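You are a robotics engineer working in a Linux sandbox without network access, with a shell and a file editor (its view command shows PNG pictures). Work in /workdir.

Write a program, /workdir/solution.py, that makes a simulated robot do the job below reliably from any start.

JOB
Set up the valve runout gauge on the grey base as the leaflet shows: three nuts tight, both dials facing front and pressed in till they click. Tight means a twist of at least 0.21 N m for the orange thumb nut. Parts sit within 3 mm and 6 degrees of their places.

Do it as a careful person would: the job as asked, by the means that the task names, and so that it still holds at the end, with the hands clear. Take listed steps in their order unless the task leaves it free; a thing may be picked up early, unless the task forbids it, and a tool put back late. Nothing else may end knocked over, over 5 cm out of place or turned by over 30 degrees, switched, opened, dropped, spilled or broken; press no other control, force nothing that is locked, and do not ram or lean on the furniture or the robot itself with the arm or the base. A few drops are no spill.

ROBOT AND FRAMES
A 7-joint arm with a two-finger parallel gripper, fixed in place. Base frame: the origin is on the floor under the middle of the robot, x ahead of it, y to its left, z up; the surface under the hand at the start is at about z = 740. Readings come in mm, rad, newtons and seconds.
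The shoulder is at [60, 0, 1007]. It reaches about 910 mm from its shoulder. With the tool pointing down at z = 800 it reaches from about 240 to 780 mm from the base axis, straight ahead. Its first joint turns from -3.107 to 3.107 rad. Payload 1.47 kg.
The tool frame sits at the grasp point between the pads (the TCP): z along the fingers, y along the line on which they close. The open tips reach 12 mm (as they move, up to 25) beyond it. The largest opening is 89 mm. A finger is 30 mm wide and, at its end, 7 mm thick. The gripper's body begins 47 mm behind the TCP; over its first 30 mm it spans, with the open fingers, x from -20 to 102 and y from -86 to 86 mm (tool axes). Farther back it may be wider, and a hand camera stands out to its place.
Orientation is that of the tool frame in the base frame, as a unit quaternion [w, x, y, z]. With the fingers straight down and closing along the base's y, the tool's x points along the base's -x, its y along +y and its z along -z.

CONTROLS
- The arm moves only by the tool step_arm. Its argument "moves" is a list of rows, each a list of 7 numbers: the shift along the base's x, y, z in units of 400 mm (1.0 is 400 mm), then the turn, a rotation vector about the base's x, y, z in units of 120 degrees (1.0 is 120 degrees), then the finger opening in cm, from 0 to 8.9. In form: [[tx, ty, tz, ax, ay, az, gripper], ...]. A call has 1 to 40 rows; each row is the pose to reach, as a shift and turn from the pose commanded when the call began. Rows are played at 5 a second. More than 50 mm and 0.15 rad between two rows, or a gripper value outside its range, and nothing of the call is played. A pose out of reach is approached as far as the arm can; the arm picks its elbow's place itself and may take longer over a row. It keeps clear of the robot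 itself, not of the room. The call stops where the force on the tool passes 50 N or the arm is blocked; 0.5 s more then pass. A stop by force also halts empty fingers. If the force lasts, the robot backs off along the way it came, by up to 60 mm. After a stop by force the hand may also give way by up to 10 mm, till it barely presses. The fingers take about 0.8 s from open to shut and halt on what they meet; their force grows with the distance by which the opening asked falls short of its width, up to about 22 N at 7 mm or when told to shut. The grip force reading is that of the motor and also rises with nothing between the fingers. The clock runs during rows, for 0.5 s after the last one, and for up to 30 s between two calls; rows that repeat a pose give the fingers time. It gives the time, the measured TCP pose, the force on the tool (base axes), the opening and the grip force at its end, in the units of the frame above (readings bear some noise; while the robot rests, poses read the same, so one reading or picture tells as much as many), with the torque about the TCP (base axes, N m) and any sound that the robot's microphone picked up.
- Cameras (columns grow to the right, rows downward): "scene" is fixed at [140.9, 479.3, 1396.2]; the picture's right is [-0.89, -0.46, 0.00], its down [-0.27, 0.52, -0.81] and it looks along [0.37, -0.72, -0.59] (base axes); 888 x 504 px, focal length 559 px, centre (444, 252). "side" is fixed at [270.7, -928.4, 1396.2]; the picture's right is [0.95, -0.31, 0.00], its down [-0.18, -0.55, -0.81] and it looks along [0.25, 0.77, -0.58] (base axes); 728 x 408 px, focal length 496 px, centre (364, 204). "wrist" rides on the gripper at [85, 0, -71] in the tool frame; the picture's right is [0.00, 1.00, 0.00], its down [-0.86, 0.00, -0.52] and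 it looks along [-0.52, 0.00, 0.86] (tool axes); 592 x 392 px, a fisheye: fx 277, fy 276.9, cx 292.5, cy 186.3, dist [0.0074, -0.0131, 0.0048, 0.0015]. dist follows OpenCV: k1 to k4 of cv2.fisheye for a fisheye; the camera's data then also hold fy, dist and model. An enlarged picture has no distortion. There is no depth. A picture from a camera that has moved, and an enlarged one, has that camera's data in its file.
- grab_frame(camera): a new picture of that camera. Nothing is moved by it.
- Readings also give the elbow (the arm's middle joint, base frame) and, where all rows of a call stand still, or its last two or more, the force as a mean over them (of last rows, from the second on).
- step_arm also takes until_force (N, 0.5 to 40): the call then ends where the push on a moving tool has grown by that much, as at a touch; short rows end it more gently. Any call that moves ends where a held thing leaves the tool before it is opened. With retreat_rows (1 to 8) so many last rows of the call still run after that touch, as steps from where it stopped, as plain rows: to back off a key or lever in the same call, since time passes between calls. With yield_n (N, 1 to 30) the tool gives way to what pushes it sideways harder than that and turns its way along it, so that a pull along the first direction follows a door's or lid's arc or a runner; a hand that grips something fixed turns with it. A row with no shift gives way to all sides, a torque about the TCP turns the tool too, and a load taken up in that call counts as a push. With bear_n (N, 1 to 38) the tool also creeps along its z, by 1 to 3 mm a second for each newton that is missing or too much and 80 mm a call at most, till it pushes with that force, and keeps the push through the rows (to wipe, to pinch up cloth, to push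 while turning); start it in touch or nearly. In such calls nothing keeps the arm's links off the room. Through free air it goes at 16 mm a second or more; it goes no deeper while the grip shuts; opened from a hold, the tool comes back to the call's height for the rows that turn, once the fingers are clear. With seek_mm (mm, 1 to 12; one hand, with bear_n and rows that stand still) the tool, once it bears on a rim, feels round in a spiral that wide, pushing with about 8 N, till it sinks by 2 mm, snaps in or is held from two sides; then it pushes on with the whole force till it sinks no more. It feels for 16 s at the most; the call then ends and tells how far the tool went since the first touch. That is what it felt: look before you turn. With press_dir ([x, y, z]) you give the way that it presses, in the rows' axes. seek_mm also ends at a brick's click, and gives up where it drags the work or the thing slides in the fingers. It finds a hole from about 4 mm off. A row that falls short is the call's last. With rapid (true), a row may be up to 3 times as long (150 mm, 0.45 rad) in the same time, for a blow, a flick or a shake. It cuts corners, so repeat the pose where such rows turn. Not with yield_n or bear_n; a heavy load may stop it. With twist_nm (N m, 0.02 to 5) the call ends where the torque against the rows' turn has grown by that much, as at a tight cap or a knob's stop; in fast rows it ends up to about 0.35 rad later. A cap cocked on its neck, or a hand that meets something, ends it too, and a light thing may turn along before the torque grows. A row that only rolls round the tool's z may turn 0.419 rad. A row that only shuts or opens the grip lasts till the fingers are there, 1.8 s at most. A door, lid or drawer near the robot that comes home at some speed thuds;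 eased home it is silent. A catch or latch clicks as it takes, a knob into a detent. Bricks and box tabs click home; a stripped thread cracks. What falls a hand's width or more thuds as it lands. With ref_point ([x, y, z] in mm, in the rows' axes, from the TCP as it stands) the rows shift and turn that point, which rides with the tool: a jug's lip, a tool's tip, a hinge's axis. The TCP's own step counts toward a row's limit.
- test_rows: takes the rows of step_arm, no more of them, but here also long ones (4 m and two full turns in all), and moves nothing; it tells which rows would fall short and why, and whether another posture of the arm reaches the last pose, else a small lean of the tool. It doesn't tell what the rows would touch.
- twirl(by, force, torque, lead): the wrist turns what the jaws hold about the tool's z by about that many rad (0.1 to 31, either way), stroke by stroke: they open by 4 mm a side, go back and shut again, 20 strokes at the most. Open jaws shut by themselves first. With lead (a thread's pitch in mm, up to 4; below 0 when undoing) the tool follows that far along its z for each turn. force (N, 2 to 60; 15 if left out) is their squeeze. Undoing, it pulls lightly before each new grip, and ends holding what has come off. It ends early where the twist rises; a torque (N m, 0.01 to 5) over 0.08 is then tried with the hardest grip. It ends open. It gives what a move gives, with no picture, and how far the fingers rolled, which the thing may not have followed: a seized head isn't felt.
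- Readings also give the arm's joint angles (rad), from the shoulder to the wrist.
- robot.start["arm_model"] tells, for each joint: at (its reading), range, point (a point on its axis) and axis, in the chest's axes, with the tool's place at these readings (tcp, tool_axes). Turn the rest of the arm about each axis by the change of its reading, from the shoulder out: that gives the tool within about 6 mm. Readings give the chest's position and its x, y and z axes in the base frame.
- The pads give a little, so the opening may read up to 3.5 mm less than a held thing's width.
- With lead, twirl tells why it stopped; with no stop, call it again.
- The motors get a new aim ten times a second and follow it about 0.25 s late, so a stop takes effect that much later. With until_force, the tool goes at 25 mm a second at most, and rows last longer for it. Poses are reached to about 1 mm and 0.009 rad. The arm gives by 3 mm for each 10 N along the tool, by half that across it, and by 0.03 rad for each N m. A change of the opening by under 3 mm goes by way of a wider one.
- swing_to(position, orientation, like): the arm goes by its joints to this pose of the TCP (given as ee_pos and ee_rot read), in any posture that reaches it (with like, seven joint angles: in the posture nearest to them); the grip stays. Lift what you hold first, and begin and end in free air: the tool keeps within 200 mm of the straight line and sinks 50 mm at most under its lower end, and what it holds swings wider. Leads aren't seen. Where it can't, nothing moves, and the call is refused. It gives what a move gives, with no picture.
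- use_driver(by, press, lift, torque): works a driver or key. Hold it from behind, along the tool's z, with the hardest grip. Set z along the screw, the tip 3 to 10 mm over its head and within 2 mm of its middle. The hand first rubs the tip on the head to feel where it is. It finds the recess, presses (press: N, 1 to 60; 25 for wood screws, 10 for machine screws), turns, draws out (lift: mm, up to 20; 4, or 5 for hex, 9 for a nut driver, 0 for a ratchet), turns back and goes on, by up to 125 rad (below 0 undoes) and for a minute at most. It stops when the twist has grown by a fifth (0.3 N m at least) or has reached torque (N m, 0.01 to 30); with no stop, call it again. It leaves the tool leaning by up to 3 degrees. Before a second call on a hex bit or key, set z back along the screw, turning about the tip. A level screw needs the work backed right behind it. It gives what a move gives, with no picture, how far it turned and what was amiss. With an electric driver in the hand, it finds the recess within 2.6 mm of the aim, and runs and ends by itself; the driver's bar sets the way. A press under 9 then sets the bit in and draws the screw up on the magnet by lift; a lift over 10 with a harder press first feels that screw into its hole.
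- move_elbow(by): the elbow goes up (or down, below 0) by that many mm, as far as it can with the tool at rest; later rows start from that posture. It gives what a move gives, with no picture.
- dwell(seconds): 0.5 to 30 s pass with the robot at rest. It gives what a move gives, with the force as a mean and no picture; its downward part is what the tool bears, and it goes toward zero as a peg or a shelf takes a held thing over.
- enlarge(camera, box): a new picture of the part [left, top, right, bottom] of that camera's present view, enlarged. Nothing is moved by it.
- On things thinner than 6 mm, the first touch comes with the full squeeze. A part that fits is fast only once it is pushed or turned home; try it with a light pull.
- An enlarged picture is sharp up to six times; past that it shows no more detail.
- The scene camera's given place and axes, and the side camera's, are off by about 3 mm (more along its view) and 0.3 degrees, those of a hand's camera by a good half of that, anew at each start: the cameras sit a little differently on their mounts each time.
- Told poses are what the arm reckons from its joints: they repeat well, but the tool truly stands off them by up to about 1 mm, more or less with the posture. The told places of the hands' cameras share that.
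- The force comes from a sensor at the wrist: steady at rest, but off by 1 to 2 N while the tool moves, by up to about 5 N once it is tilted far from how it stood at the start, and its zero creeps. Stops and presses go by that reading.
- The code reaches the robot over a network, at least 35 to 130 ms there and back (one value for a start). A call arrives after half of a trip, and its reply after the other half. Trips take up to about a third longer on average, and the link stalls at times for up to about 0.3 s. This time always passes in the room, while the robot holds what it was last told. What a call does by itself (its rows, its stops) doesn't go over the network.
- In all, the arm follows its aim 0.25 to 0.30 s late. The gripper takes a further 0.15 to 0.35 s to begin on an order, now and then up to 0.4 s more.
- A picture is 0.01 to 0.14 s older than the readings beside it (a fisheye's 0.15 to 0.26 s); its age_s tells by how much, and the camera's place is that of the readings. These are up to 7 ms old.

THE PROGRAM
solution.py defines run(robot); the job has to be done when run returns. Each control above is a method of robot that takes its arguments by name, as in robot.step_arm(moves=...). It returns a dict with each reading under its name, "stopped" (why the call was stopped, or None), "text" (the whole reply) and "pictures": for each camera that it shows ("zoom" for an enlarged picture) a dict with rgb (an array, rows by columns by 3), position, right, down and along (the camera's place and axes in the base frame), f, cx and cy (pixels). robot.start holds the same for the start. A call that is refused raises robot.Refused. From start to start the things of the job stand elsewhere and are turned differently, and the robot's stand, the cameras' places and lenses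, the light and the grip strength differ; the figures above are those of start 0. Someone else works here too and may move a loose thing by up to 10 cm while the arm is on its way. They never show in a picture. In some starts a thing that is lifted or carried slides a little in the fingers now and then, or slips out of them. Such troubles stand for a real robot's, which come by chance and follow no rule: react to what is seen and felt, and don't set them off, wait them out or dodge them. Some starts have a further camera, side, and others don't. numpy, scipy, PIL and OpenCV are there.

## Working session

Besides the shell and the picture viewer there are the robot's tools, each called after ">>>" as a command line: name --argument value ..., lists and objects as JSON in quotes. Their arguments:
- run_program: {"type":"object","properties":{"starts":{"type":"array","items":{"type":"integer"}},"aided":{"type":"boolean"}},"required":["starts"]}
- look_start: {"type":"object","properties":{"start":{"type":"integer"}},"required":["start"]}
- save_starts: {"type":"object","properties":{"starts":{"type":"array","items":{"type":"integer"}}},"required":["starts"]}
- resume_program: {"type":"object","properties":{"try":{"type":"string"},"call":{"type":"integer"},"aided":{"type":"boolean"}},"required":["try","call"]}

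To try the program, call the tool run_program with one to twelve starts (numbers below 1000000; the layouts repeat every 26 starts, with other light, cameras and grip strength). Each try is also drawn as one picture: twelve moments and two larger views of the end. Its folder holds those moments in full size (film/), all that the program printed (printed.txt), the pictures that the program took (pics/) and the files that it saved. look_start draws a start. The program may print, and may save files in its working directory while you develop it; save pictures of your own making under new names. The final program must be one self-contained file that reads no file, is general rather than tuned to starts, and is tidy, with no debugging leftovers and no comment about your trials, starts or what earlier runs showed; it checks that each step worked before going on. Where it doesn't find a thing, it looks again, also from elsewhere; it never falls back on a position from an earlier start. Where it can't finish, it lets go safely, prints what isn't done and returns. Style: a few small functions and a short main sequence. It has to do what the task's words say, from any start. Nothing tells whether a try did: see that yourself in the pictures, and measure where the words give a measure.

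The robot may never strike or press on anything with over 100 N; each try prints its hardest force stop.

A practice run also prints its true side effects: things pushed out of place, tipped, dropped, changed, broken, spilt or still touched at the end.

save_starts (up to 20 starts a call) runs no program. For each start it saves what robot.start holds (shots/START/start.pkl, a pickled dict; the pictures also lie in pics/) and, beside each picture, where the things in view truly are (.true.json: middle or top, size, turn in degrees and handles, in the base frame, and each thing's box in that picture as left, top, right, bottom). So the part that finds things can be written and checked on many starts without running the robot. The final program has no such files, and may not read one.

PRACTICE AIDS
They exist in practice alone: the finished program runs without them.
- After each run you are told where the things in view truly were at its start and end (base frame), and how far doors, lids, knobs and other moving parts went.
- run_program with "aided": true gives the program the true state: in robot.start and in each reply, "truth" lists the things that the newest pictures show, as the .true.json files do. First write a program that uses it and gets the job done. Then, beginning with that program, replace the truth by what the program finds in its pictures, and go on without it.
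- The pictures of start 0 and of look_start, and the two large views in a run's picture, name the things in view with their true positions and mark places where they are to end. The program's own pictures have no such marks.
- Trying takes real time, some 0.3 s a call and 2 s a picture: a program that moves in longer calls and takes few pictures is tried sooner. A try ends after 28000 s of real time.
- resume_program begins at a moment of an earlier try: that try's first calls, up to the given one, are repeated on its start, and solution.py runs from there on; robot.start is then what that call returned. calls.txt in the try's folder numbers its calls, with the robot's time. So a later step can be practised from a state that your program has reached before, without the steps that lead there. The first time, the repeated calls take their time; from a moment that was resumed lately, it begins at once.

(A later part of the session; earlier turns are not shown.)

>>> run_program --starts '[13,14,15,22]' --aided true

```text
start 13: the program ran to its end; ended at 1283 s after 378 calls; force stops 0; side effects: none; picture: runs/026_start13/film.png
truly, at the start (base frame, mm): blue vee block middle [571.0, 17.0, 755.0], turned -126.0 degrees; blue vee block middle [620.0, -199.0, 755.0], turned 136.0 degrees; red end stop middle [539.0, 277.0, 759.0], turned -167.0 degrees; master valve middle [644.0, 191.0, 751.0], turned 110.0 degrees; yellow roller arm middle [558.0, 177.0, 751.0], turned -178.0 degrees; tall black spacer middle [636.0, -257.0, 773.0], turned 41.0 degrees; green dial arm middle [420.0, -28.0, 747.0], turned 66.0 degrees; short brass spacer middle [381.0, -159.0, 766.0], turned 155.0 degrees; green dial arm middle [488.0, -159.0, 747.0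], turned 130.0 degrees; dial indicator middle [617.0, -352.0, 749.0], turned -29.0 degrees; dial indicator middle [559.0, -67.0, 749.0], turned -82.0 degrees; orange thumb nut middle [780.0, -226.0, 748.0], turned 57.0 degrees; orange thumb nut middle [688.0, -202.0, 748.0], turned 112.0 degrees; orange thumb nut middle [728.0, -301.0, 748.0], turned 179.0 degrees; dial holder middle [548.0, -275.0, 763.0], turned -90.0 degrees; small ring gauge middle [523.0, -415.0, 748.0], turned 90.0 degrees
truly, at the end (base frame, mm): blue vee block middle [728.0, -106.0, 771.0], turned -90.0 degrees; blue vee block middle [728.0, -26.0, 771.0], turned -90.0 degrees; red end stop middle [728.0, -141.0, 775.0], turned -90.0 degrees; master valve middle [728.0, -64.0, 782.0], turned -90.0 degrees; yellow roller arm middle [698.0, -49.0, 797.0], turned -90.0 degrees; tall black spacer middle [776.0, 1.0, 789.0], turned 159.0 degrees; green dial arm middle [761.0, 1.0, 829.0], turned -91.0 degrees; short brass spacer middle [776.0, -80.0, 782.0], turned 65.0 degrees; green dial arm middle [762.0, -80.0, 815.0], turned -90.0 degrees; dial indicator middle [729.0, -81.0, 831.0], turned -90.0 degrees; dial indicator middle [728.0, 1.0, 845.0], turned -89.0 degrees; orange thumb nut middle [776.0, 1.0, 844.0], turned -108.0 degrees; orange thumb nut middle [682.0, -49.0, 812.0], turned 97.0 degrees; orange thumb nut middle [776.0, -80.0, 830.0], turned 68.0 degrees; valve rest middle [753.0, 140.0, 753.0], turned -90.0 degrees; leaflet middle [929.0, -42.0, 873.0], turned -91.0 degrees

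start 14: the program ran to its end; ended at 2654 s after 803 calls; force stops 0; side effects: none; picture: runs/026_start14/film.png
truly, at the start (base frame, mm): blue vee block middle [386.0, 125.0, 755.0], turned 22.0 degrees; blue vee block middle [438.0, 233.0, 755.0], turned 135.0 degrees; red end stop middle [577.0, 265.0, 759.0], turned 70.0 degrees; master valve middle [662.0, 381.0, 765.0], turned -104.0 degrees; yellow roller arm middle [563.0, 499.0, 751.0], turned -69.0 degrees; tall black spacer middle [516.0, 329.0, 773.0], turned 20.0 degrees; green dial arm middle [516.0, 130.0, 747.0], turned 147.0 degrees; short brass spacer middle [533.0, -118.0, 766.0], turned 25.0 degrees; green dial arm middle [337.0, 404.0, 747.0], turned -136.0 degrees; dial indicator middle [766.0, 139.0, 764.0], turned -34.0 degrees; dial indicator middle [686.0, -164.0, 749.0], turned -30.0 degrees; orange thumb nut middle [698.0, 54.0, 748.0], turned 118.0 degrees; orange thumb nut middle [604.0, -26.0, 748.0], turned 57.0 degrees; orange thumb nut middle [674.0, -69.0, 748.0], turned 93.0 degrees; dial holder middle [498.0, -25.0, 763.0], turned -90.0 degrees; valve rest middle [663.0, 384.0, 753.0], turned -104.0 degrees
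truly, at the end (base frame, mm): blue vee block middle [678.0, 224.0, 771.0], turned 90.0 degrees; blue vee block middle [678.0, 144.0, 771.0], turned 90.0 degrees; red end stop middle [678.0, 110.0, 775.0], turned 90.0 degrees; master valve middle [678.0, 186.0, 782.0], turned -90.0 degrees; yellow roller arm middle [647.0, 201.0, 797.0], turned -90.0 degrees; tall black spacer middle [726.0, 251.0, 789.0], turned -129.0 degrees; green dial arm middle [711.0, 251.0, 829.0], turned -91.0 degrees; short brass spacer middle [726.0, 170.0, 782.0], turned 115.0 degrees; green dial arm middle [711.0, 170.0, 815.0], turned -90.0 degrees; dial indicator middle [678.0, 252.0, 845.0], turned -90.0 degrees; dial indicator middle [678.0, 170.0, 831.0], turned -90.0 degrees; orange thumb nut middle [726.0, 170.0, 830.0], turned 99.0 degrees; orange thumb nut middle [632.0, 201.0, 812.0], turned 72.0 degrees; orange thumb nut middle [726.0, 251.0, 844.0], turned -169.0 degrees; valve rest middle [664.0, 384.0, 753.0], turned -103.0 degrees; leaflet middle [897.0, 191.0, 873.0], turned -89.0 degrees

start 15: the program ran to its end; ended at 2794 s after 882 calls; force stops 0; side effects: none; picture: runs/026_start15/film.png
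truly, at the start (base frame, mm): blue vee block middle [395.0, 76.0, 755.0], turned -38.0 degrees; blue vee block middle [390.0, 436.0, 755.0], turned -162.0 degrees; red end stop middle [557.0, 393.0, 759.0], turned 124.0 degrees; master valve middle [691.0, 391.0, 751.0], turned 3.0 degrees; yellow roller arm middle [449.0, 261.0, 751.0], turned 132.0 degrees; tall black spacer middle [385.0, -81.0, 773.0], turned 55.0 degrees; green dial arm middle [571.0, 278.0, 747.0], turned -93.0 degrees; short brass spacer middle [732.0, -62.0, 766.0], turned -65.0 degrees; green dial arm middle [521.0, -8.0, 747.0], turned 96.0 degrees; dial indicator middle [639.0, 197.0, 761.0], turned 15.0 degrees; dial indicator middle [789.0, 97.0, 770.0], turned 89.0 degrees; orange thumb nut middle [625.0, -62.0, 748.0], turned 88.0 degrees; orange thumb nut middle [744.0, -152.0, 748.0], turned 61.0 degrees; orange thumb nut middle [619.0, -186.0, 748.0], turned 85.0 degrees; green stem seal middle [473.0, 485.0, 746.0], turned 90.0 degrees
truly, at the end (base frame, mm): blue vee block middle [678.0, 124.0, 771.0], turned 91.0 degrees; blue vee block middle [678.0, 44.0, 771.0], turned 90.0 degrees; red end stop middle [678.0, 10.0, 775.0], turned 90.0 degrees; master valve middle [678.0, 87.0, 782.0], turned -89.0 degrees; yellow roller arm middle [648.0, 101.0, 797.0], turned -90.0 degrees; tall black spacer middle [726.0, 151.0, 789.0], turned 145.0 degrees; green dial arm middle [711.0, 71.0, 815.0], turned -90.0 degrees; short brass spacer middle [727.0, 70.0, 782.0], turned 83.0 degrees; green dial arm middle [711.0, 151.0, 829.0], turned -91.0 degrees; dial indicator middle [678.0, 71.0, 831.0], turned -91.0 degrees; dial indicator middle [678.0, 152.0, 845.0], turned -90.0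 degrees; orange thumb nut middle [632.0, 101.0, 812.0], turned 104.0 degrees; orange thumb nut middle [726.0, 151.0, 844.0], turned -165.0 degrees; orange thumb nut middle [726.0, 70.0, 830.0], turned -90.0 degrees; leaflet middle [897.0, 120.0, 873.0], turned -89.0 degrees; valve rest middle [703.0, 290.0, 753.0], turned -90.0 degrees

start 22: the program ran to its end; ended at 1217 s after 371 calls; force stops 0; side effects: none; picture: runs/026_start22/film.png
truly, at the start (base frame, mm): blue vee block middle [427.0, -76.0, 755.0], turned 130.0 degrees; blue vee block middle [516.0, 129.0, 755.0], turned -180.0 degrees; red end stop middle [558.0, 325.0, 759.0], turned -43.0 degrees; master valve middle [675.0, 223.0, 765.0], turned -96.0 degrees; yellow roller arm middle [432.0, 29.0, 751.0], turned -113.0 degrees; tall black spacer middle [590.0, -63.0, 773.0], turned -73.0 degrees; green dial arm middle [401.0, 233.0, 747.0], turned 166.0 degrees; short brass spacer middle [773.0, -282.0, 766.0], turned -162.0 degrees; green dial arm middle [523.0, 9.0, 747.0], turned -13.0 degrees; dial indicator middle [607.0, -258.0, 749.0], turned -146.0 degrees; dial indicator middle [413.0, -247.0, 749.0], turned 140.0 degrees; orange thumb nut middle [590.0, -158.0, 748.0], turned 103.0 degrees; orange thumb nut middle [726.0, -148.0, 748.0], turned 101.0 degrees; orange thumb nut middle [684.0, -304.0, 748.0], turned 106.0 degrees; green stem seal middle [473.0, 385.0, 746.0], turned 90.0 degrees; spring retainer middle [528.0, 382.0, 745.0], turned 90.0 degrees
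truly, at the end (base frame, mm): blue vee block middle [678.0, 24.0, 771.0], turned -90.0 degrees; blue vee block middle [678.0, -56.0, 771.0], turned 90.0 degrees; red end stop middle [678.0, -91.0, 775.0], turned -90.0 degrees; master valve middle [678.0, -14.0, 782.0], turned -90.0 degrees; yellow roller arm middle [648.0, 1.0, 797.0], turned -90.0 degrees; tall black spacer middle [726.0, 51.0, 789.0], turned 77.0 degrees; green dial arm middle [711.0, 51.0, 829.0], turned -91.0 degrees; short brass spacer middle [727.0, -30.0, 782.0], turned -129.0 degrees; green dial arm middle [712.0, -30.0, 815.0], turned -90.0 degrees; dial indicator middle [679.0, 52.0, 845.0], turned -90.0 degrees; dial indicator middle [678.0, -31.0, 831.0], turned -90.0 degrees; orange thumb nut middle [632.0, 1.0, 812.0], turned 108.0 degrees; orange thumb nut middle [726.0, -30.0, 830.0], turned 86.0 degrees; orange thumb nut middle [726.0, 51.0, 844.0], turned -123.0 degrees; valve rest middle [675.0, 226.0, 753.0], turned -96.0 degrees; leaflet middle [883.0, -12.0, 873.0], turned -92.0 degrees
```

```bash
cd /workdir && grep -h twirl runs/026_start1[34]/log.txt | cut -c1-260; cd dev; python3 brief.py 026_start14 026_start15 | sed 's/[0-9]* low -\?[0-9.]*;\? \?//g' | cut -c1-400 | head -150
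```

```text
185    . twirl 0 {'by': 31, 'force': 15, 'torque': 0.32, 'lead': 1.25} t 491.80 [682.6, -49.3, 837.8] F [0.3, 0.1, -0.2] T [-0.01, 0.04, -0.01] gap 41.20 q [ 0.3  0.7 -0.5  1.5  0.4  1.   2.8] fingers rolled: 16.232 strokes: 6
187    . twirl 0 {'by': 31, 'force': 15, 'torque': 0.32, 'lead': 1.25} t 555.10 [682.1, -49.9, 834.9] F [0.2, 0.2, -0.6] T [-0.02, 0.02, -0.01] gap 41.50 q [ 0.3  0.7 -0.6  1.5  0.4  1.   2.8] fingers rolled: 15.708 strokes: 6
189    . twirl 0 {'by': 31, 'force': 15, 'torque': 0.32, 'lead': 1.25} t 581.60 [682.3, -50.4, 835.6] F [0.1, -0.1, -0.4] T [0.01, 0.02, 0.0] gap 41.50 q [ 0.1  0.7 -0.3  1.5  0.2  1.   1.5] fingers rolled: 2.513 strokes: 3 stopped: the twist at the wrist rose
294    . twirl 0 {'by': 31, 'force': 15, 'torque': 0.32, 'lead': 1.25} t 873.00 [774.5, -80.8, 857.6] F [-0.4, -0.1, -0.2] T [0.01, -0.06, -0.01] gap 41.50 q [ 0.   1.1 -0.4  0.8  0.4  1.3  2.8] fingers rolled: 16.057 strokes: 6
296    . twirl 0 {'by': 31, 'force': 15, 'torque': 0.32, 'lead': 1.25} t 936.70 [774.9, -79.4, 852.8] F [-0.5, 0.0, -0.1] T [-0.01, -0.07, -0.01] gap 41.50 q [ 0.1  1.1 -0.4  0.8  0.4  1.3  2.8] fingers rolled: 15.708 strokes: 6
298    . twirl 0 {'by': 31, 'force': 15, 'torque': 0.32, 'lead': 1.25} t 963.30 [775.2, -79.1, 854.4] F [-0.1, -0.2, 0.1] T [0.02, -0.02, 0.0] gap 41.50 q [-0.   1.1 -0.2  0.7  0.2  1.3  1.3] fingers rolled: 2.339 strokes: 3 stopped: the twist at the wrist ros
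336    . twirl 0 {'by': 31, 'force': 15, 'torque': 0.32, 'lead': 1.25} t 1101.20 [776.1, 0.7, 870.9] F [0.2, 0.0, 0.2] T [0.0, 0.04, 0.0] gap 41.50 q [ 0.1  1.1 -0.3  0.7  0.3  1.3  2.7] fingers rolled: 16.057 strokes: 6
338    . twirl 0 {'by': 31, 'force': 15, 'torque': 0.32, 'lead': 1.25} t 1164.70 [775.8, 1.4, 868.0] F [0.0, -0.4, 0.4] T [0.06, 0.02, -0.01] gap 41.50 q [ 0.2  1.1 -0.4  0.8  0.3  1.3  2.6] fingers rolled: 15.708 strokes: 6
340    . twirl 0 {'by': 31, 'force': 15, 'torque': 0.32, 'lead': 1.25} t 1199.80 [775.2, 0.4, 868.6] F [0.1, -0.1, 0.2] T [0.01, 0.04, -0.01] gap 41.50 q [ 0.   1.  -0.1  0.8  0.1  1.3  0.9] fingers rolled: 2.443 strokes: 4 stopped: the twist at the wrist rose
156    . twirl 0 {'by': 31, 'force': 15, 'torque': 0.32, 'lead': 1.25} t 393.60 [631.2, 201.4, 838.4] F [0.0, 0.0, 0.5] T [-0.02, 0.01, 0.0] gap 41.70 q [ 0.7  0.6 -0.4  1.6  0.3  1.   2.9] fingers rolled: 16.232 strokes: 6
158    . twirl 0 {'by': 31, 'force': 15, 'torque': 0.32, 'lead': 1.25} t 457.90 [631.3, 201.1, 835.6] F [-0.2, -0.2, 0.5] T [0.01, -0.01, 0.0] gap 41.70 q [ 0.7  0.6 -0.4  1.6  0.3  1.   2.9] fingers rolled: 15.708 strokes: 6
160    . twirl 0 {'by': 31, 'force': 15, 'torque': 0.32, 'lead': 1.25} t 485.70 [631.7, 201.0, 835.3] F [0.0, 0.2, 0.1] T [-0.05, 0.01, 0.0] gap 41.70 q [ 0.5  0.6 -0.2  1.6  0.1  1.   1.6] fingers rolled: 2.531 strokes: 3 stopped: the twist at the wrist rose 
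250    . twirl 0 {'by': 31, 'force': 15, 'torque': 0.32, 'lead': 1.25} t 736.40 [725.7, 170.6, 855.3] F [0.3, 0.7, 0.7] T [-0.14, 0.06, 0.0] gap 41.70 q [ 0.5  0.9 -0.4  1.   0.4  1.3  2.9] fingers rolled: 16.232 strokes: 6
252    . twirl 0 {'by': 31, 'force': 15, 'torque': 0.32, 'lead': 1.25} t 799.60 [725.0, 170.2, 853.4] F [0.6, 0.6, 0.8] T [-0.11, 0.11, 0.01] gap 41.70 q [ 0.5  0.9 -0.4  1.   0.3  1.2  2.7] fingers rolled: 15.533 strokes: 6
254    . twirl 0 {'by': 31, 'force': 15, 'torque': 0.32, 'lead': 1.25} t 835.70 [725.3, 170.3, 853.1] F [0.8, 1.0, 0.7] T [-0.17, 0.13, 0.0] gap 41.70 q [ 0.3  0.9 -0.   1.   0.   1.2  0.7] fingers rolled: 2.304 strokes: 4 stopped: the twist at the wrist rose 
277    . twirl 0 {'by': 31, 'force': 15, 'torque': 0.32, 'lead': 1.25} t 945.00 [725.2, 251.4, 870.9] F [0.4, 1.0, 1.0] T [-0.17, 0.09, 0.01] gap 42.00 q [ 0.5  1.  -0.3  0.8  0.3  1.3  2.7] fingers rolled: 16.057 strokes: 6
279    . twirl 0 {'by': 31, 'force': 15, 'torque': 0.32, 'lead': 1.25} t 1010.60 [725.0, 250.9, 867.2] F [0.4, 0.8, 0.5] T [-0.16, 0.09, 0.0] gap 41.70 q [ 0.5  1.  -0.3  0.8  0.3  1.3  2.7] fingers rolled: 15.708 strokes: 6
281    . twirl 0 {'by': 31, 'force': 15, 'torque': 0.32, 'lead': 1.25} t 1046.60 [725.0, 251.0, 867.3] F [0.5, 0.7, 0.5] T [-0.14, 0.11, 0.0] gap 41.70 q [ 0.4  1.  -0.   0.8  0.   1.3  0.8] fingers rolled: 2.286 strokes: 4 stopped: the twist at the wrist rose
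## 026_start14

13 #0 stop t31: 
59 #1 vee t143: 
76 #2 vee t176: 
93 #3 valve t207: 111 pushed [0.00 -3.40 -0.20 | 0.00 -0.00 0.00] [ 0.2  0.7 -0.3]; 112 pushed [-0.10 -0.70 0.90 | 0.00 -0.00 0.00] [ 0.2  1.4 -0.8]
119 #4 roller t254: |5 nut |6 black
179 #7 brass t529: |8 arm
212 #9 arm t596: |10 nut |11 nut
284 #12 dial t1050: 284 drag dial <[760.2 135.4 801.2] [ 44.6 166.5  29.4]> <[690.2  20.4 801.2] [ 44.6 166.5  29.4]>
289 #13 dial t1079: 316 drag dial <[763.1 136.9 801.5] [-145.6  -84.   -25.7]> <[688.1  21.9 801.5] [-145.6  -84.   -25.7]>
321 #14 dial t1182: 346 drag dial <[763.9 135.7 801.5] [-159.   -42.6  -20.5]> <[688.9  20.7 801.5] [-159.   -42.6  -20.5]>
351 #15 dial t1281: 376 drag dial <[763.5 135.8 801.4] [-81.  140.4  14.3]> <[688.5  20.8 801.4] [-81.  140.4  14.3]>
383 #16 dial t1382: 408 drag dial <[764.2 135.7 801.4] [-138.6   80.    -0. ]> <[689.2  20.7 801.4] [-138.6   80.    -0. ]>
413 #17 dial t1476: 438 drag dial <[764.2 134.9 801.3] [-162.1    0.   -14.3]> <[689.2  19.9 801.3] [-162.1    0.   -14.3]>
443 #18 dial t1568: 468 drag dial <[764.  135.4 801.3] [-145.6  -84.   -25.7]> <[689.   20.4 801.3] [-145.6  -84.   -25.7]> |19 dial
517 #20 dial t1781: 517 drag dial <[764.4 135.6 801.2] [-145.6  -84.   -25.7]> <[689.4  20.6 801.2] [-145.6  -84.   -25.7]>
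524 #21 dial t1811: 553 drag dial <[780.7 133.3 780. ] [-121.9 -121.9  -29.4]> <[690.7  13.3 780. ] [-121.9 -121.9  -29.4]>
558 #22 dial t1915: 583 drag dial <[776.1 139.1 787.8] [-166.5   44.6  -29.4]> <[696.1  19.1 787.8] [-166.5   44.6  -29.4]>
588 #23 dial t2014: 613 drag dial <[763.9 139.6 792.3] [-113.5  113.5    7.3]> <[678.9  19.6 792.3] [-113.5  113.5    7.3]>
618 #24 dial t2112: 643 drag dial <[759.  143.2 790.7] [-138.6   80.    -0. ]> <[679.   13.2 790.7] [-138.6   80.    -0. ]>
648 #25 dial t2209: 673 drag dial <[781.1 143.4 780. ] [-113.5  113.5    7.3]> <[696.1  18.4 780. ] [-113.5  113.5    7.3]>
680 #26 dial t2310: 705 drag dial <[777.4 141.2 787.8] [-145.6   84.   -25.7]> <[697.4  16.2 787.8] [-145.6   84.   -25.7]>
710 #27 dial t2405: 735 drag dial <[769.6  61.5 780. ] [138.6  80.    0. ]> <[689.6  21.5 780. ] [138.6  80.    0. ]>
740 #28 dial t2490: 768 confirm dial 0.83 [0.4 -0.3 -3.2|10 -6 3] |29 dial |30 dial
803 end real 4673 t2654
## 026_start15

13 #0 stop t28: 40 found dial 0.77 <[787.6 110.7 761.1] |1 vee |2 vee
89 #3 valve t198: 96 confirm valve 0.84 [1.2 -0.9 -0.6|-0 0 -1]; 107 pushed [0.40 -3.90 0.20 | -0.08 -0.08 0.01] [ 0.6  0.7 -0.4]; 108 pushed [0.00 -0.50 0.40 | 0.48 0.02 0.16] [ 0.6  1.3 -0.3] |4 roller |5 nut |6 black |7 brass |8 arm
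209 #9 arm t603: 214 gap 0.00/22; 216 MISHAP the grip failed
216 #10 arm t618: 241 found dial 0.75 <[783.2 112.  761. ] |11 nut |12 nut |13 dial
328 #14 dial t1165: 328 drag dial <[781.9 109.5 802.8] [-159.   -42.6  -20.5]> <[701.9 -85.5 802.8] [-159.   -42.6  -20.5]>
334 #15 dial t1204: 361 drag dial <[782.8  93.9 802. ] [-159.   -42.6  -20.5]> <[772.8 108.9 802. ] [-159.   -42.6  -20.5]>
366 #16 dial t1294: 391 drag dial <[779.4  83.2 802.7] [177.3  -0.   31.3]> <[679.4 -61.8 802.7] [177.3  -0.   31.3]>
396 #17 dial t1390: 421 drag dial <[783.1  76.  802.7] [-159.   -42.6  -20.5]> <[683.1 -69.  802.7] [-159.   -42.6  -20.5]>
426 #18 dial t1485: 451 drag dial <[783.4  78.4 803. ] [-42.6 159.   20.5]> <[683.4 -66.6 803. ] [-42.6 159.   20.5]>
456 #19 dial t1585: 481 drag dial <[783.4  78.6 803. ] [-42.6 159.   20.5]> <[683.4 -66.4 803. ] [-42.6 159.   20.5]>
486 #20 dial t1659: 511 drag dial <[783.6  78.5 802.9] [-42.6 159.   20.5]> <[683.6 -66.5 802.9] [-42.6 159.   20.5]>
516 #21 dial t1732: 543 drag dial <[782.5  46.8 802.6] [-159.   -42.6  -20.5]> <[677.5 -73.2 802.6] [-159.   -42.6  -20.5]>
548 #22 dial t1827: 573 drag dial <[781.9  46.9 801.2] [-138.6   80.    -0. ]> <[676.9 -78.1 801.2] [-138.6   80.    -0. ]>
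578 #23 dial t1924: 603 drag dial <[784.7  30.1 802.6] [-42.6 159.   20.5]> <[679.7 -74.9 802.6] [-42.6 159.   20.5]>
608 #24 dial t2025: 633 drag dial <[784.7  29.8 802.6] [-138.6   80.    -0. ]> <[679.7 -75.2 802.6] [-138.6   80.    -0. ]>
638 #25 dial t2120: 663 drag dial <[784.7  30.  802.6] [-121.9 -121.9  -29.4]> <[679.7 -75.  802.6] [-121.9 -121.9  -29.4]>
668 #26 dial t2213: 693 drag dial <[796.2  36.2 802.7] [-42.6 159.   20.5]> <[691.2 -68.8 802.7] [-42.6 159.   20.5]>
698 #27 dial t2314: 725 drag dial <[793.9  36.1 802.7] [-138.6   80.    -0. ]> <[688.9 -68.9 802.7] [-138.6   80.    -0. ]>
730 #28 dial t2412: 755 found dial 0.76 <[761.5 -23.  761.1]; 758 confirm dial 0.77 [3.4 -1.2 0.1|-3 21 4]; 758 MISHAP it isn't where it was seen
758 #29 dial t2495: 785 cand dial 0.69 <[757.7 -21.4 766.7] [  18.8  -94.1 -133.9]>; 821 heard: thud stopped in row 21: the held thing left the tool; 821 gap 0.00 q [ 0.4  0.3 -0.3  2.1 -1.   0.8  0.2] heard: thud stopped in row 21: the held thing left the tool; 821 MISHAP it slipped out of the fingers
821 #30 dial t2668: 851 gap 38.80/42
862 #31 dial t2757: 
882 end real 5046 t2794
```

View /workdir/runs/026_start13/film.png

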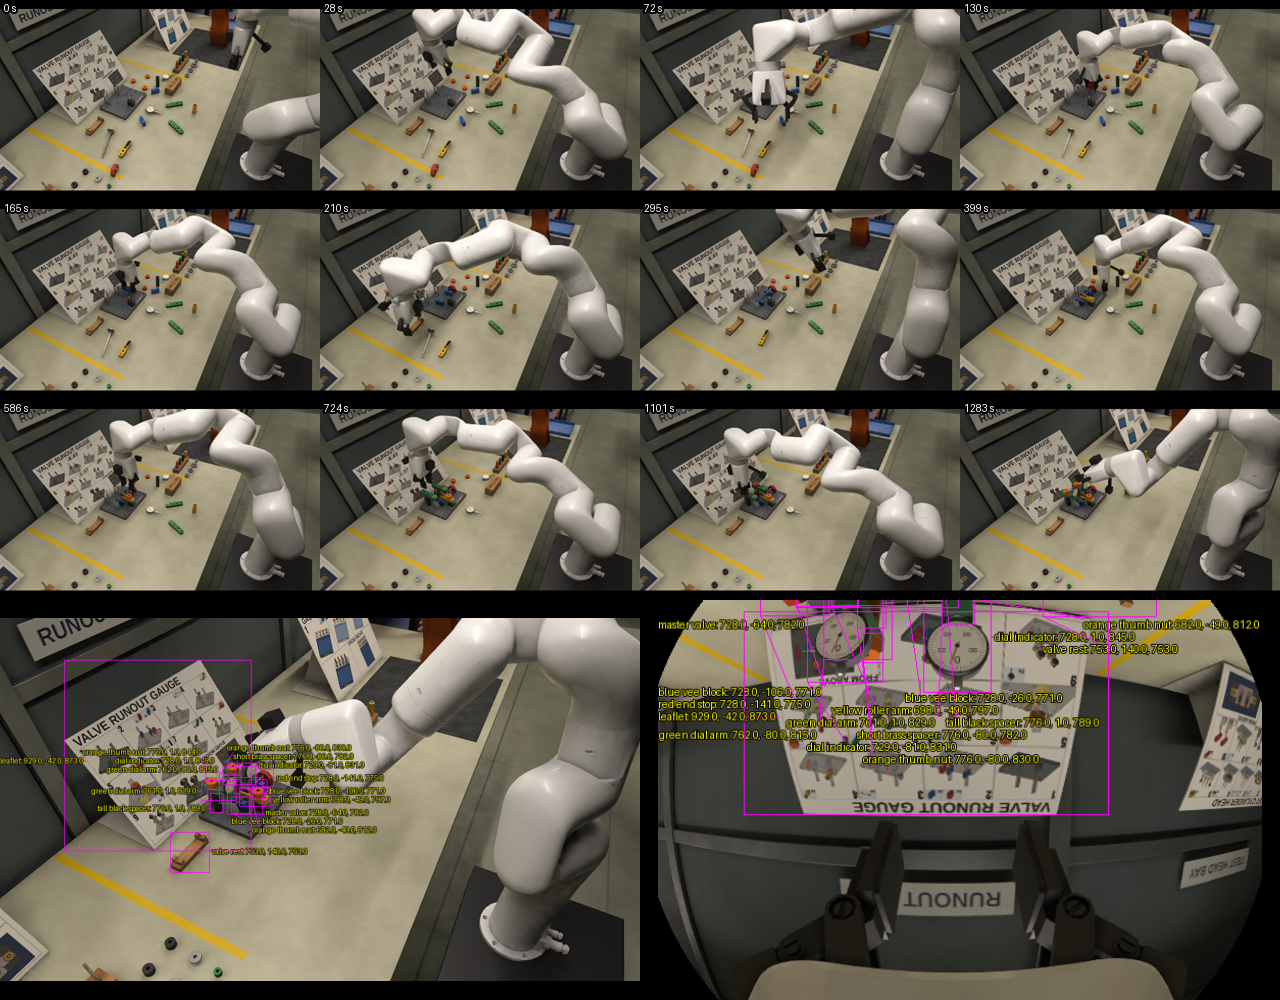

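```bash
cd /workdir && grep -h "twirl" runs/026_start*/log.txt | grep stopped | sed 's/.*stopped:/stopped:/' | cut -c1-250; cat dev/t_stuck.py; cat dev/m_dev.py; cat src/g_survey.py
```

```text
stopped: the twist at the wrist rose to the torque asked for
stopped: the twist at the wrist rose to the torque asked for
stopped: the twist at the wrist rose to the torque asked for
stopped: the twist at the wrist rose to the torque asked for
stopped: the twist at the wrist rose to the torque asked for
stopped: the twist at the wrist rose to the torque asked for
stopped: the twist at the wrist rose to the torque asked for
stopped: the twist at the wrist rose to the torque asked for
stopped: the twist at the wrist rose to the torque asked for
stopped: the twist at the wrist rose to the torque asked for
stopped: the twist at the wrist rose to the torque asked for
stopped: the twist at the wrist rose to the torque asked for
# t_stuck.py run:state ... : what the planner does with the scene that a run saw last
from shown import *
import time
for a in sys.argv[1:]:
    name,idx=a.split(':'); f=glob.glob(f'/workdir/runs/{name}*')[0]; S=pickle.load(open(f+'/states.pkl','rb')); st=S[sorted(S)[int(idx)]]
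    things=[Thing(k,T) for k,T,_ in st['things']]
    for t,s in zip(things,st['things']): t.seated=s[2]
    scene=Scene(things[0]); scene.things,scene.clutter=things,st['clutter']
    for n in range(4):
        kind,seat=scene.open_seats()[0]; parts=[t for t in scene.of_kind(kind) if not t.seated]
        print(a,'call',st['call'],kind,[((t.centre-scene.base.pose[:3,3]).round(),t.pose[2,:3].round(1),t.pose[:2,2].round(1)) for t in parts]); t0=time.time()
        if not parts: break
        step=next_step(parts,seat,scene)
        if step: break
        try: path=plan_drag(parts[0],scene); tool=path[0]; move=(path[-1]-tool)[:3,3]; print('   drag',(tool[:3,3]-scene.base.pose[:3,3]).round(),np.degrees(to_polar(tool)[3:]).round(),move.round(),len(path),'%.0fs'%(time.time()-t0)); parts[0].pose=shift(move)@parts[0].pose
        except Mishap as m: print('   ',m,'%.0fs'%(time.time()-t0)); break


# ---- development wrapper
import pickle, base64, time, traceback, os, resource
np.set_printoptions(precision=2, suppress=True, linewidth=200)
_S = dict(calls=0, view=None, rgb=None, file=None, t0=time.time())
def _fmt(a):
    if isinstance(a, np.ndarray) and a.shape == (4, 4):
        return '<%s %s>' % (a[:3, 3].round(1), Rotation.from_matrix(a[:3, :3]).as_rotvec(degrees=True).round(1))
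    if isinstance(a, np.ndarray) and a.shape == (6,):
        return '[%s | %s]' % (' '.join('%.2f' % x for x in a[:3]), ' '.join('%.2f' % x for x in np.degrees(a[3:])))
    if isinstance(a, float): return '%.2f' % a
    return str(a)
def log(*a, view=None, draw=None):
    if _S['file'] is None: _S['file'] = open('log.txt', 'w')
    print(_S['calls'], *map(_fmt, a), file=_S['file'], flush=True)
    if view is not None:
        _S['view'] = view; _S['pic'] = _S['calls']
        _S.setdefault('views', {})[_S['calls']] = dict(pose=view.pose, tool=view.tool, gap=_S['gap'], balance=view.balance, draw=[], truth=_S.get('truth'))
    if draw:
        names = {id(s): k for k, s in SHAPES.items()}
        _S['views'][_S['pic']]['draw'] += [(a[0], names[id(s)], T) for s, T in draw]
    if draw or view is not None: pickle.dump(_S['views'], open('views.pkl', 'wb'))
class Spy:
    def __init__(self, robot): self.robot, self.start, self.Refused = robot, robot.start, robot.Refused
    def __getattr__(self, name):
        def call(**k):
            r = getattr(self.robot, name)(**k); _S['calls'] += 1
            if 'finger_gap' in r: _S['gap'] = r['finger_gap']
            if r.get('truth') and name == 'enlarge': _S['truth'] = r['truth']
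            if name not in ('enlarge', 'test_rows'):
                extra = [l for l in r['text'].split('\n') if not l.startswith(('t:', 'ee_', 'contact_force', 'torque', 'finger_gap', 'grip_force', 'joint a', 'elbow', 'chest', 'joints allow', 'mean force'))]
                extra = [l.split('; the commanded')[0].replace('the force on the tool changed by as much as was asked', 'FORCE') for l in extra]
                log('   .', name, len(k.get('moves', [])), {a: b for a, b in k.items() if a != 'moves'} or '', 't', r['t'], r['ee_pos'], 'F', r['contact_force'], 'T', r['torque'], 'gap', r['finger_gap'], 'q', np.round(r['joint angles'], 1), ' '.join(extra))
            return r
        return call
_advance = advance
def advance(hand, scene):
    states = _S.setdefault('states', {}); index = len(states)
    states[index] = dict(call=_S['calls'], things=[(t.kind, t.pose, t.seated) for t in scene.things], clutter=scene.clutter,
        load=hand.load and (scene.things.index(hand.load.thing), hand.load.pose, hand.load.width),
        mount=hand.mount_error, balance=hand.balance, stale=scene.stale, opening=hand.opening, lens={k: v for k, v in hand.lens.items() if k != 'rgb'})
    pickle.dump(states, open('states.pkl', 'wb'))
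    log('=== state', index, scene.open_seats()[0][0], 'real', round(time.time() - _S['t0']), 'MB', resource.getrusage(0).ru_maxrss // 1000)
    try: _advance(hand, scene); _S['lost'] = 0
    except Mishap as m:
        _S['lost'] = _S.get('lost', 0) + ("on the bench" in str(m) or "get at it" in str(m))
        if _S['lost'] > 1: log('MISHAP', m); raise RuntimeError('given up')
        raise
_run = run
def run(robot):
    global find_base, SEATS, Scene
    _S['t0'] = time.time()
    if STATE:
        st = pickle.loads(base64.b64decode(STATE)); _S['calls'] = st['call']; _S['gap'] = robot.start['finger_gap']
        robot.start.setdefault('pictures', {})['wrist'] = dict(st['lens'], rgb=np.zeros((392, 592, 3)))
        def find_base(hand):
            things = [Thing(k, T) for k, T, _ in st['things']]
            for t, s in zip(things, st['things']): t.seated = s[2]
            scene = _Scene(things[0]); scene.things, scene.clutter = things, st['clutter']
            hand.mount_error, hand.balance, hand.opening, scene.stale = st['mount'], st['balance'], st['opening'], st.get('stale', False)
            if st.get('load'): hand.load = Load(things[st['load'][0]], *st['load'][1:])
            return scene
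        _Scene = Scene
        Scene = lambda base: base
    SEATS = SEATS[:LIMIT]
    try: _run(Spy(robot))
    except Exception: log(traceback.format_exc()); print(traceback.format_exc()[-200:])
    log('end real', round(time.time() - _S['t0']))


# ---------------------------------------------------------------- surveying the bench

COUNTS = dict(holder=1, rest=1, vee=2, stop=1, arm=2, nut=3, roller=1, brass=1, dial=2, black=1, valve=1)
BARE, TAPE = ((33, 80), (0.11, 0.34), (0.3, 9)), ((38, 56), (0.3, 1), (0.62, 9))
WORKPLACE = 360.0   # how far the parts are laid out to either side of the base's middle
# The rounds of a survey: the spots to look at (x, and y from the base's middle), how things are
# taken to lie, and how sure a find has to be. The spots differ a little from survey to survey.
ROUNDS = [
    ([(460, -300), (700, -300), (720, -100), (460, -100), (460, 100), (720, 100), (700, 300), (460, 300)],
     (USUAL, ANY_SIDE), 0.75),
    ([(380, 200), (590, 300), (780, 200), (590, 0), (380, 0), (380, -200), (590, -300), (780, -200)],
     (USUAL, ANY_SIDE, ANYHOW), 0.65)]


def find_base(hand):
    """Finds the base, and how the hand camera truly sits."""
    for y in (0, -150, 150):
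        hand.travel(best_viewpoint((600, y, BENCH), 510, (300, y)), np.zeros((0, 3)), 89)
        views = [hand.look(half=170)]
        sure, pose = (search("base", views, []) or [(0, None)])[0]
        if sure > 0.75:
            break
    else:
        return None
    base = Thing("base", pose)
    for heading in (100, 0, -100):
        hand.travel(within_reach(viewpoint(apply(pose, (5, -30, 30)), 260, heading, 10)), base.skin, 89)
        views.append(hand.look())
    hand.mount_error = calibrate(base, views)
    log("base", base.pose, "mount", hand.mount_error)  # DEV
    return base


def surest(kind, found, scene):
    """Of the found (sureness, pose) pairs, the best ones for the things that the scene lacks."""
    rated, taken, picked = [], scene.of_kind(kind), []
    for sure, T in found:
        thing = Thing(kind, T)
        astray = abs(thing.centre[1] - scene.base.centre[1]) > WORKPLACE
        rated.append((sure - 0.2 * astray - 0.06 * scene.doubts(thing), thing))
    for sure, thing in ranked(rated):
        if len(taken) < COUNTS[kind] and not any(thing.overlaps(other) for other in taken):
            taken.append(thing)
            picked.append((sure, thing))
    return picked


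def candidates(kind, scene, views, hints, manners):
    """The likeliest things of the kind, with their sureness. hints are poses to try first."""
    keeper, places = KEEPERS.get(kind, (None, []))
    hints = hints + [thing.pose @ place for thing in scene.of_kind(keeper) for place in places]
    near = lambda T: best_views(views, apply(T, SHAPES[kind].centre))
    found = [judge(kind, T, near(T), scene.things, FLAT) for T in hints]
    lacking = COUNTS[kind] - len(scene.of_kind(kind))
    certain = lambda: sum(sure > 0.9 for sure, _ in surest(kind, found, scene)) == lacking
    for manner in manners:
        if not certain():
            found += search(kind, views, scene.things, manner)
        if not certain() and manner != USUAL:
            found += [propped(kind, sure, T, near(T), scene.things) for sure, T in ranked(found)[:5]]
    return surest(kind, found, scene)


def add_missing(scene, views, hints, manners, least):
    """Adds to the scene what it lacks and the views show."""
    for kind, count in COUNTS.items():
        if len(scene.of_kind(kind)) < count:
            poses = [thing.pose for thing in hints if thing.kind == kind]
            for sure, thing in candidates(kind, scene, views, poses, manners):
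                log("found" if sure > least else "cand", kind, sure, thing.pose)  # DEV
                if sure > least:
                    scene.things.append(thing)


def find_clutter(scene, views):
    """Points that fill whatever else stands on the bench: no view shows bare bench behind them."""
    middle = scene.base.centre[1]
    cells = np.mgrid[310:930:7, middle - 520:middle + 520:7, BENCH + 5:BENCH + 110:8].transpose(1, 2, 3, 0)
    free, strange = np.zeros((2, *cells.shape[:3]), bool)
    for view in views:
        pixels = view.project(cells)[0]
        shown, bare = view.shows(pixels), view.coloured(BARE) | view.coloured(TAPE)
        bare = cv2.morphologyEx(bare.astype(np.uint8), cv2.MORPH_OPEN, np.ones((5, 5))) > 0
        known = np.any([view.silhouette(thing.shape, thing.pose, 4) for thing in scene.things], axis=0)
        free |= shown & view.at(bare, pixels)
        strange |= shown & ~view.at(bare | known, pixels)
    filled = strange & ~free
    filled[..., 0] = cv2.morphologyEx(filled[..., 0].astype(np.uint8), cv2.MORPH_OPEN, np.ones((2, 2)))
    points = cells[np.logical_and.accumulate(filled, axis=2)]
    return points[cKDTree(scene.points()[:, :2]).query(points[:, :2])[0] > 9]


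def keep_ends(scene, before):
    """Takes each loose nut to point the way that the nearest one did before."""
    for nut in scene.of_kind("nut"):
        olds = [old for old in before if old.kind == "nut" and not nut.seated]
        old = min(olds, key=lambda old: norm(old.centre - nut.centre), default=nut)
        if old.pose[:3, 2] @ nut.pose[:3, 2] < -0.1:
            nut.pose = nut.pose @ OTHER_END


def mark_seated(scene, before):
    """Notes the parts that have fallen into their seats, and a valve that has stayed in its own."""
    for kind, seat in scene.open_seats():
        if kind not in ("nut", "dial", "valve") or any(old.kind == kind and old.seated for old in before):
            for thing in scene.of_kind(kind):
                if thing.shape.holds(apply(inv(seat.pose), thing.skin), 2.5).all():
                    thing.pose, thing.seated = seat.pose, True


def survey(hand, scene):
    """Finds anew all that lies loose, the valve too till the roller holds it down."""
    points, middle, views = scene.points(), scene.base.centre[1], []
    clamped = any(roller.seated for roller in scene.of_kind("roller"))
    loose = [thing for thing in scene.things
             if thing.kind in COUNTS and (not thing.seated or thing.kind == "valve" and not clamped)]
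    scene.things, scene.clutter = scene.others(*loose), np.zeros((0, 3))
    hints = loose + [Thing(kind, seat.pose) for kind, seat in scene.open_seats()[:1]]
    for spots, manners, least in ROUNDS:
        for x, y in spots + RANDOM.uniform(-20, 20, 2):
            hand.travel(best_viewpoint((x, middle + y, BENCH), 370, (500, middle)), points, 89)
            views.append(hand.look())
        if not scene.of_kind("leaflet"):
            scene.things.append(find_leaflet(scene.base, views))
            log("leaflet", scene.things[-1].pose)  # DEV
        add_missing(scene, views, hints, manners, least)
        if all(len(scene.of_kind(kind)) == count for kind, count in COUNTS.items()):
            break
    keep_ends(scene, loose)
    mark_seated(scene, loose)
    scene.clutter = find_clutter(scene, views)
    log("clutter", len(scene.clutter))  # DEV
```

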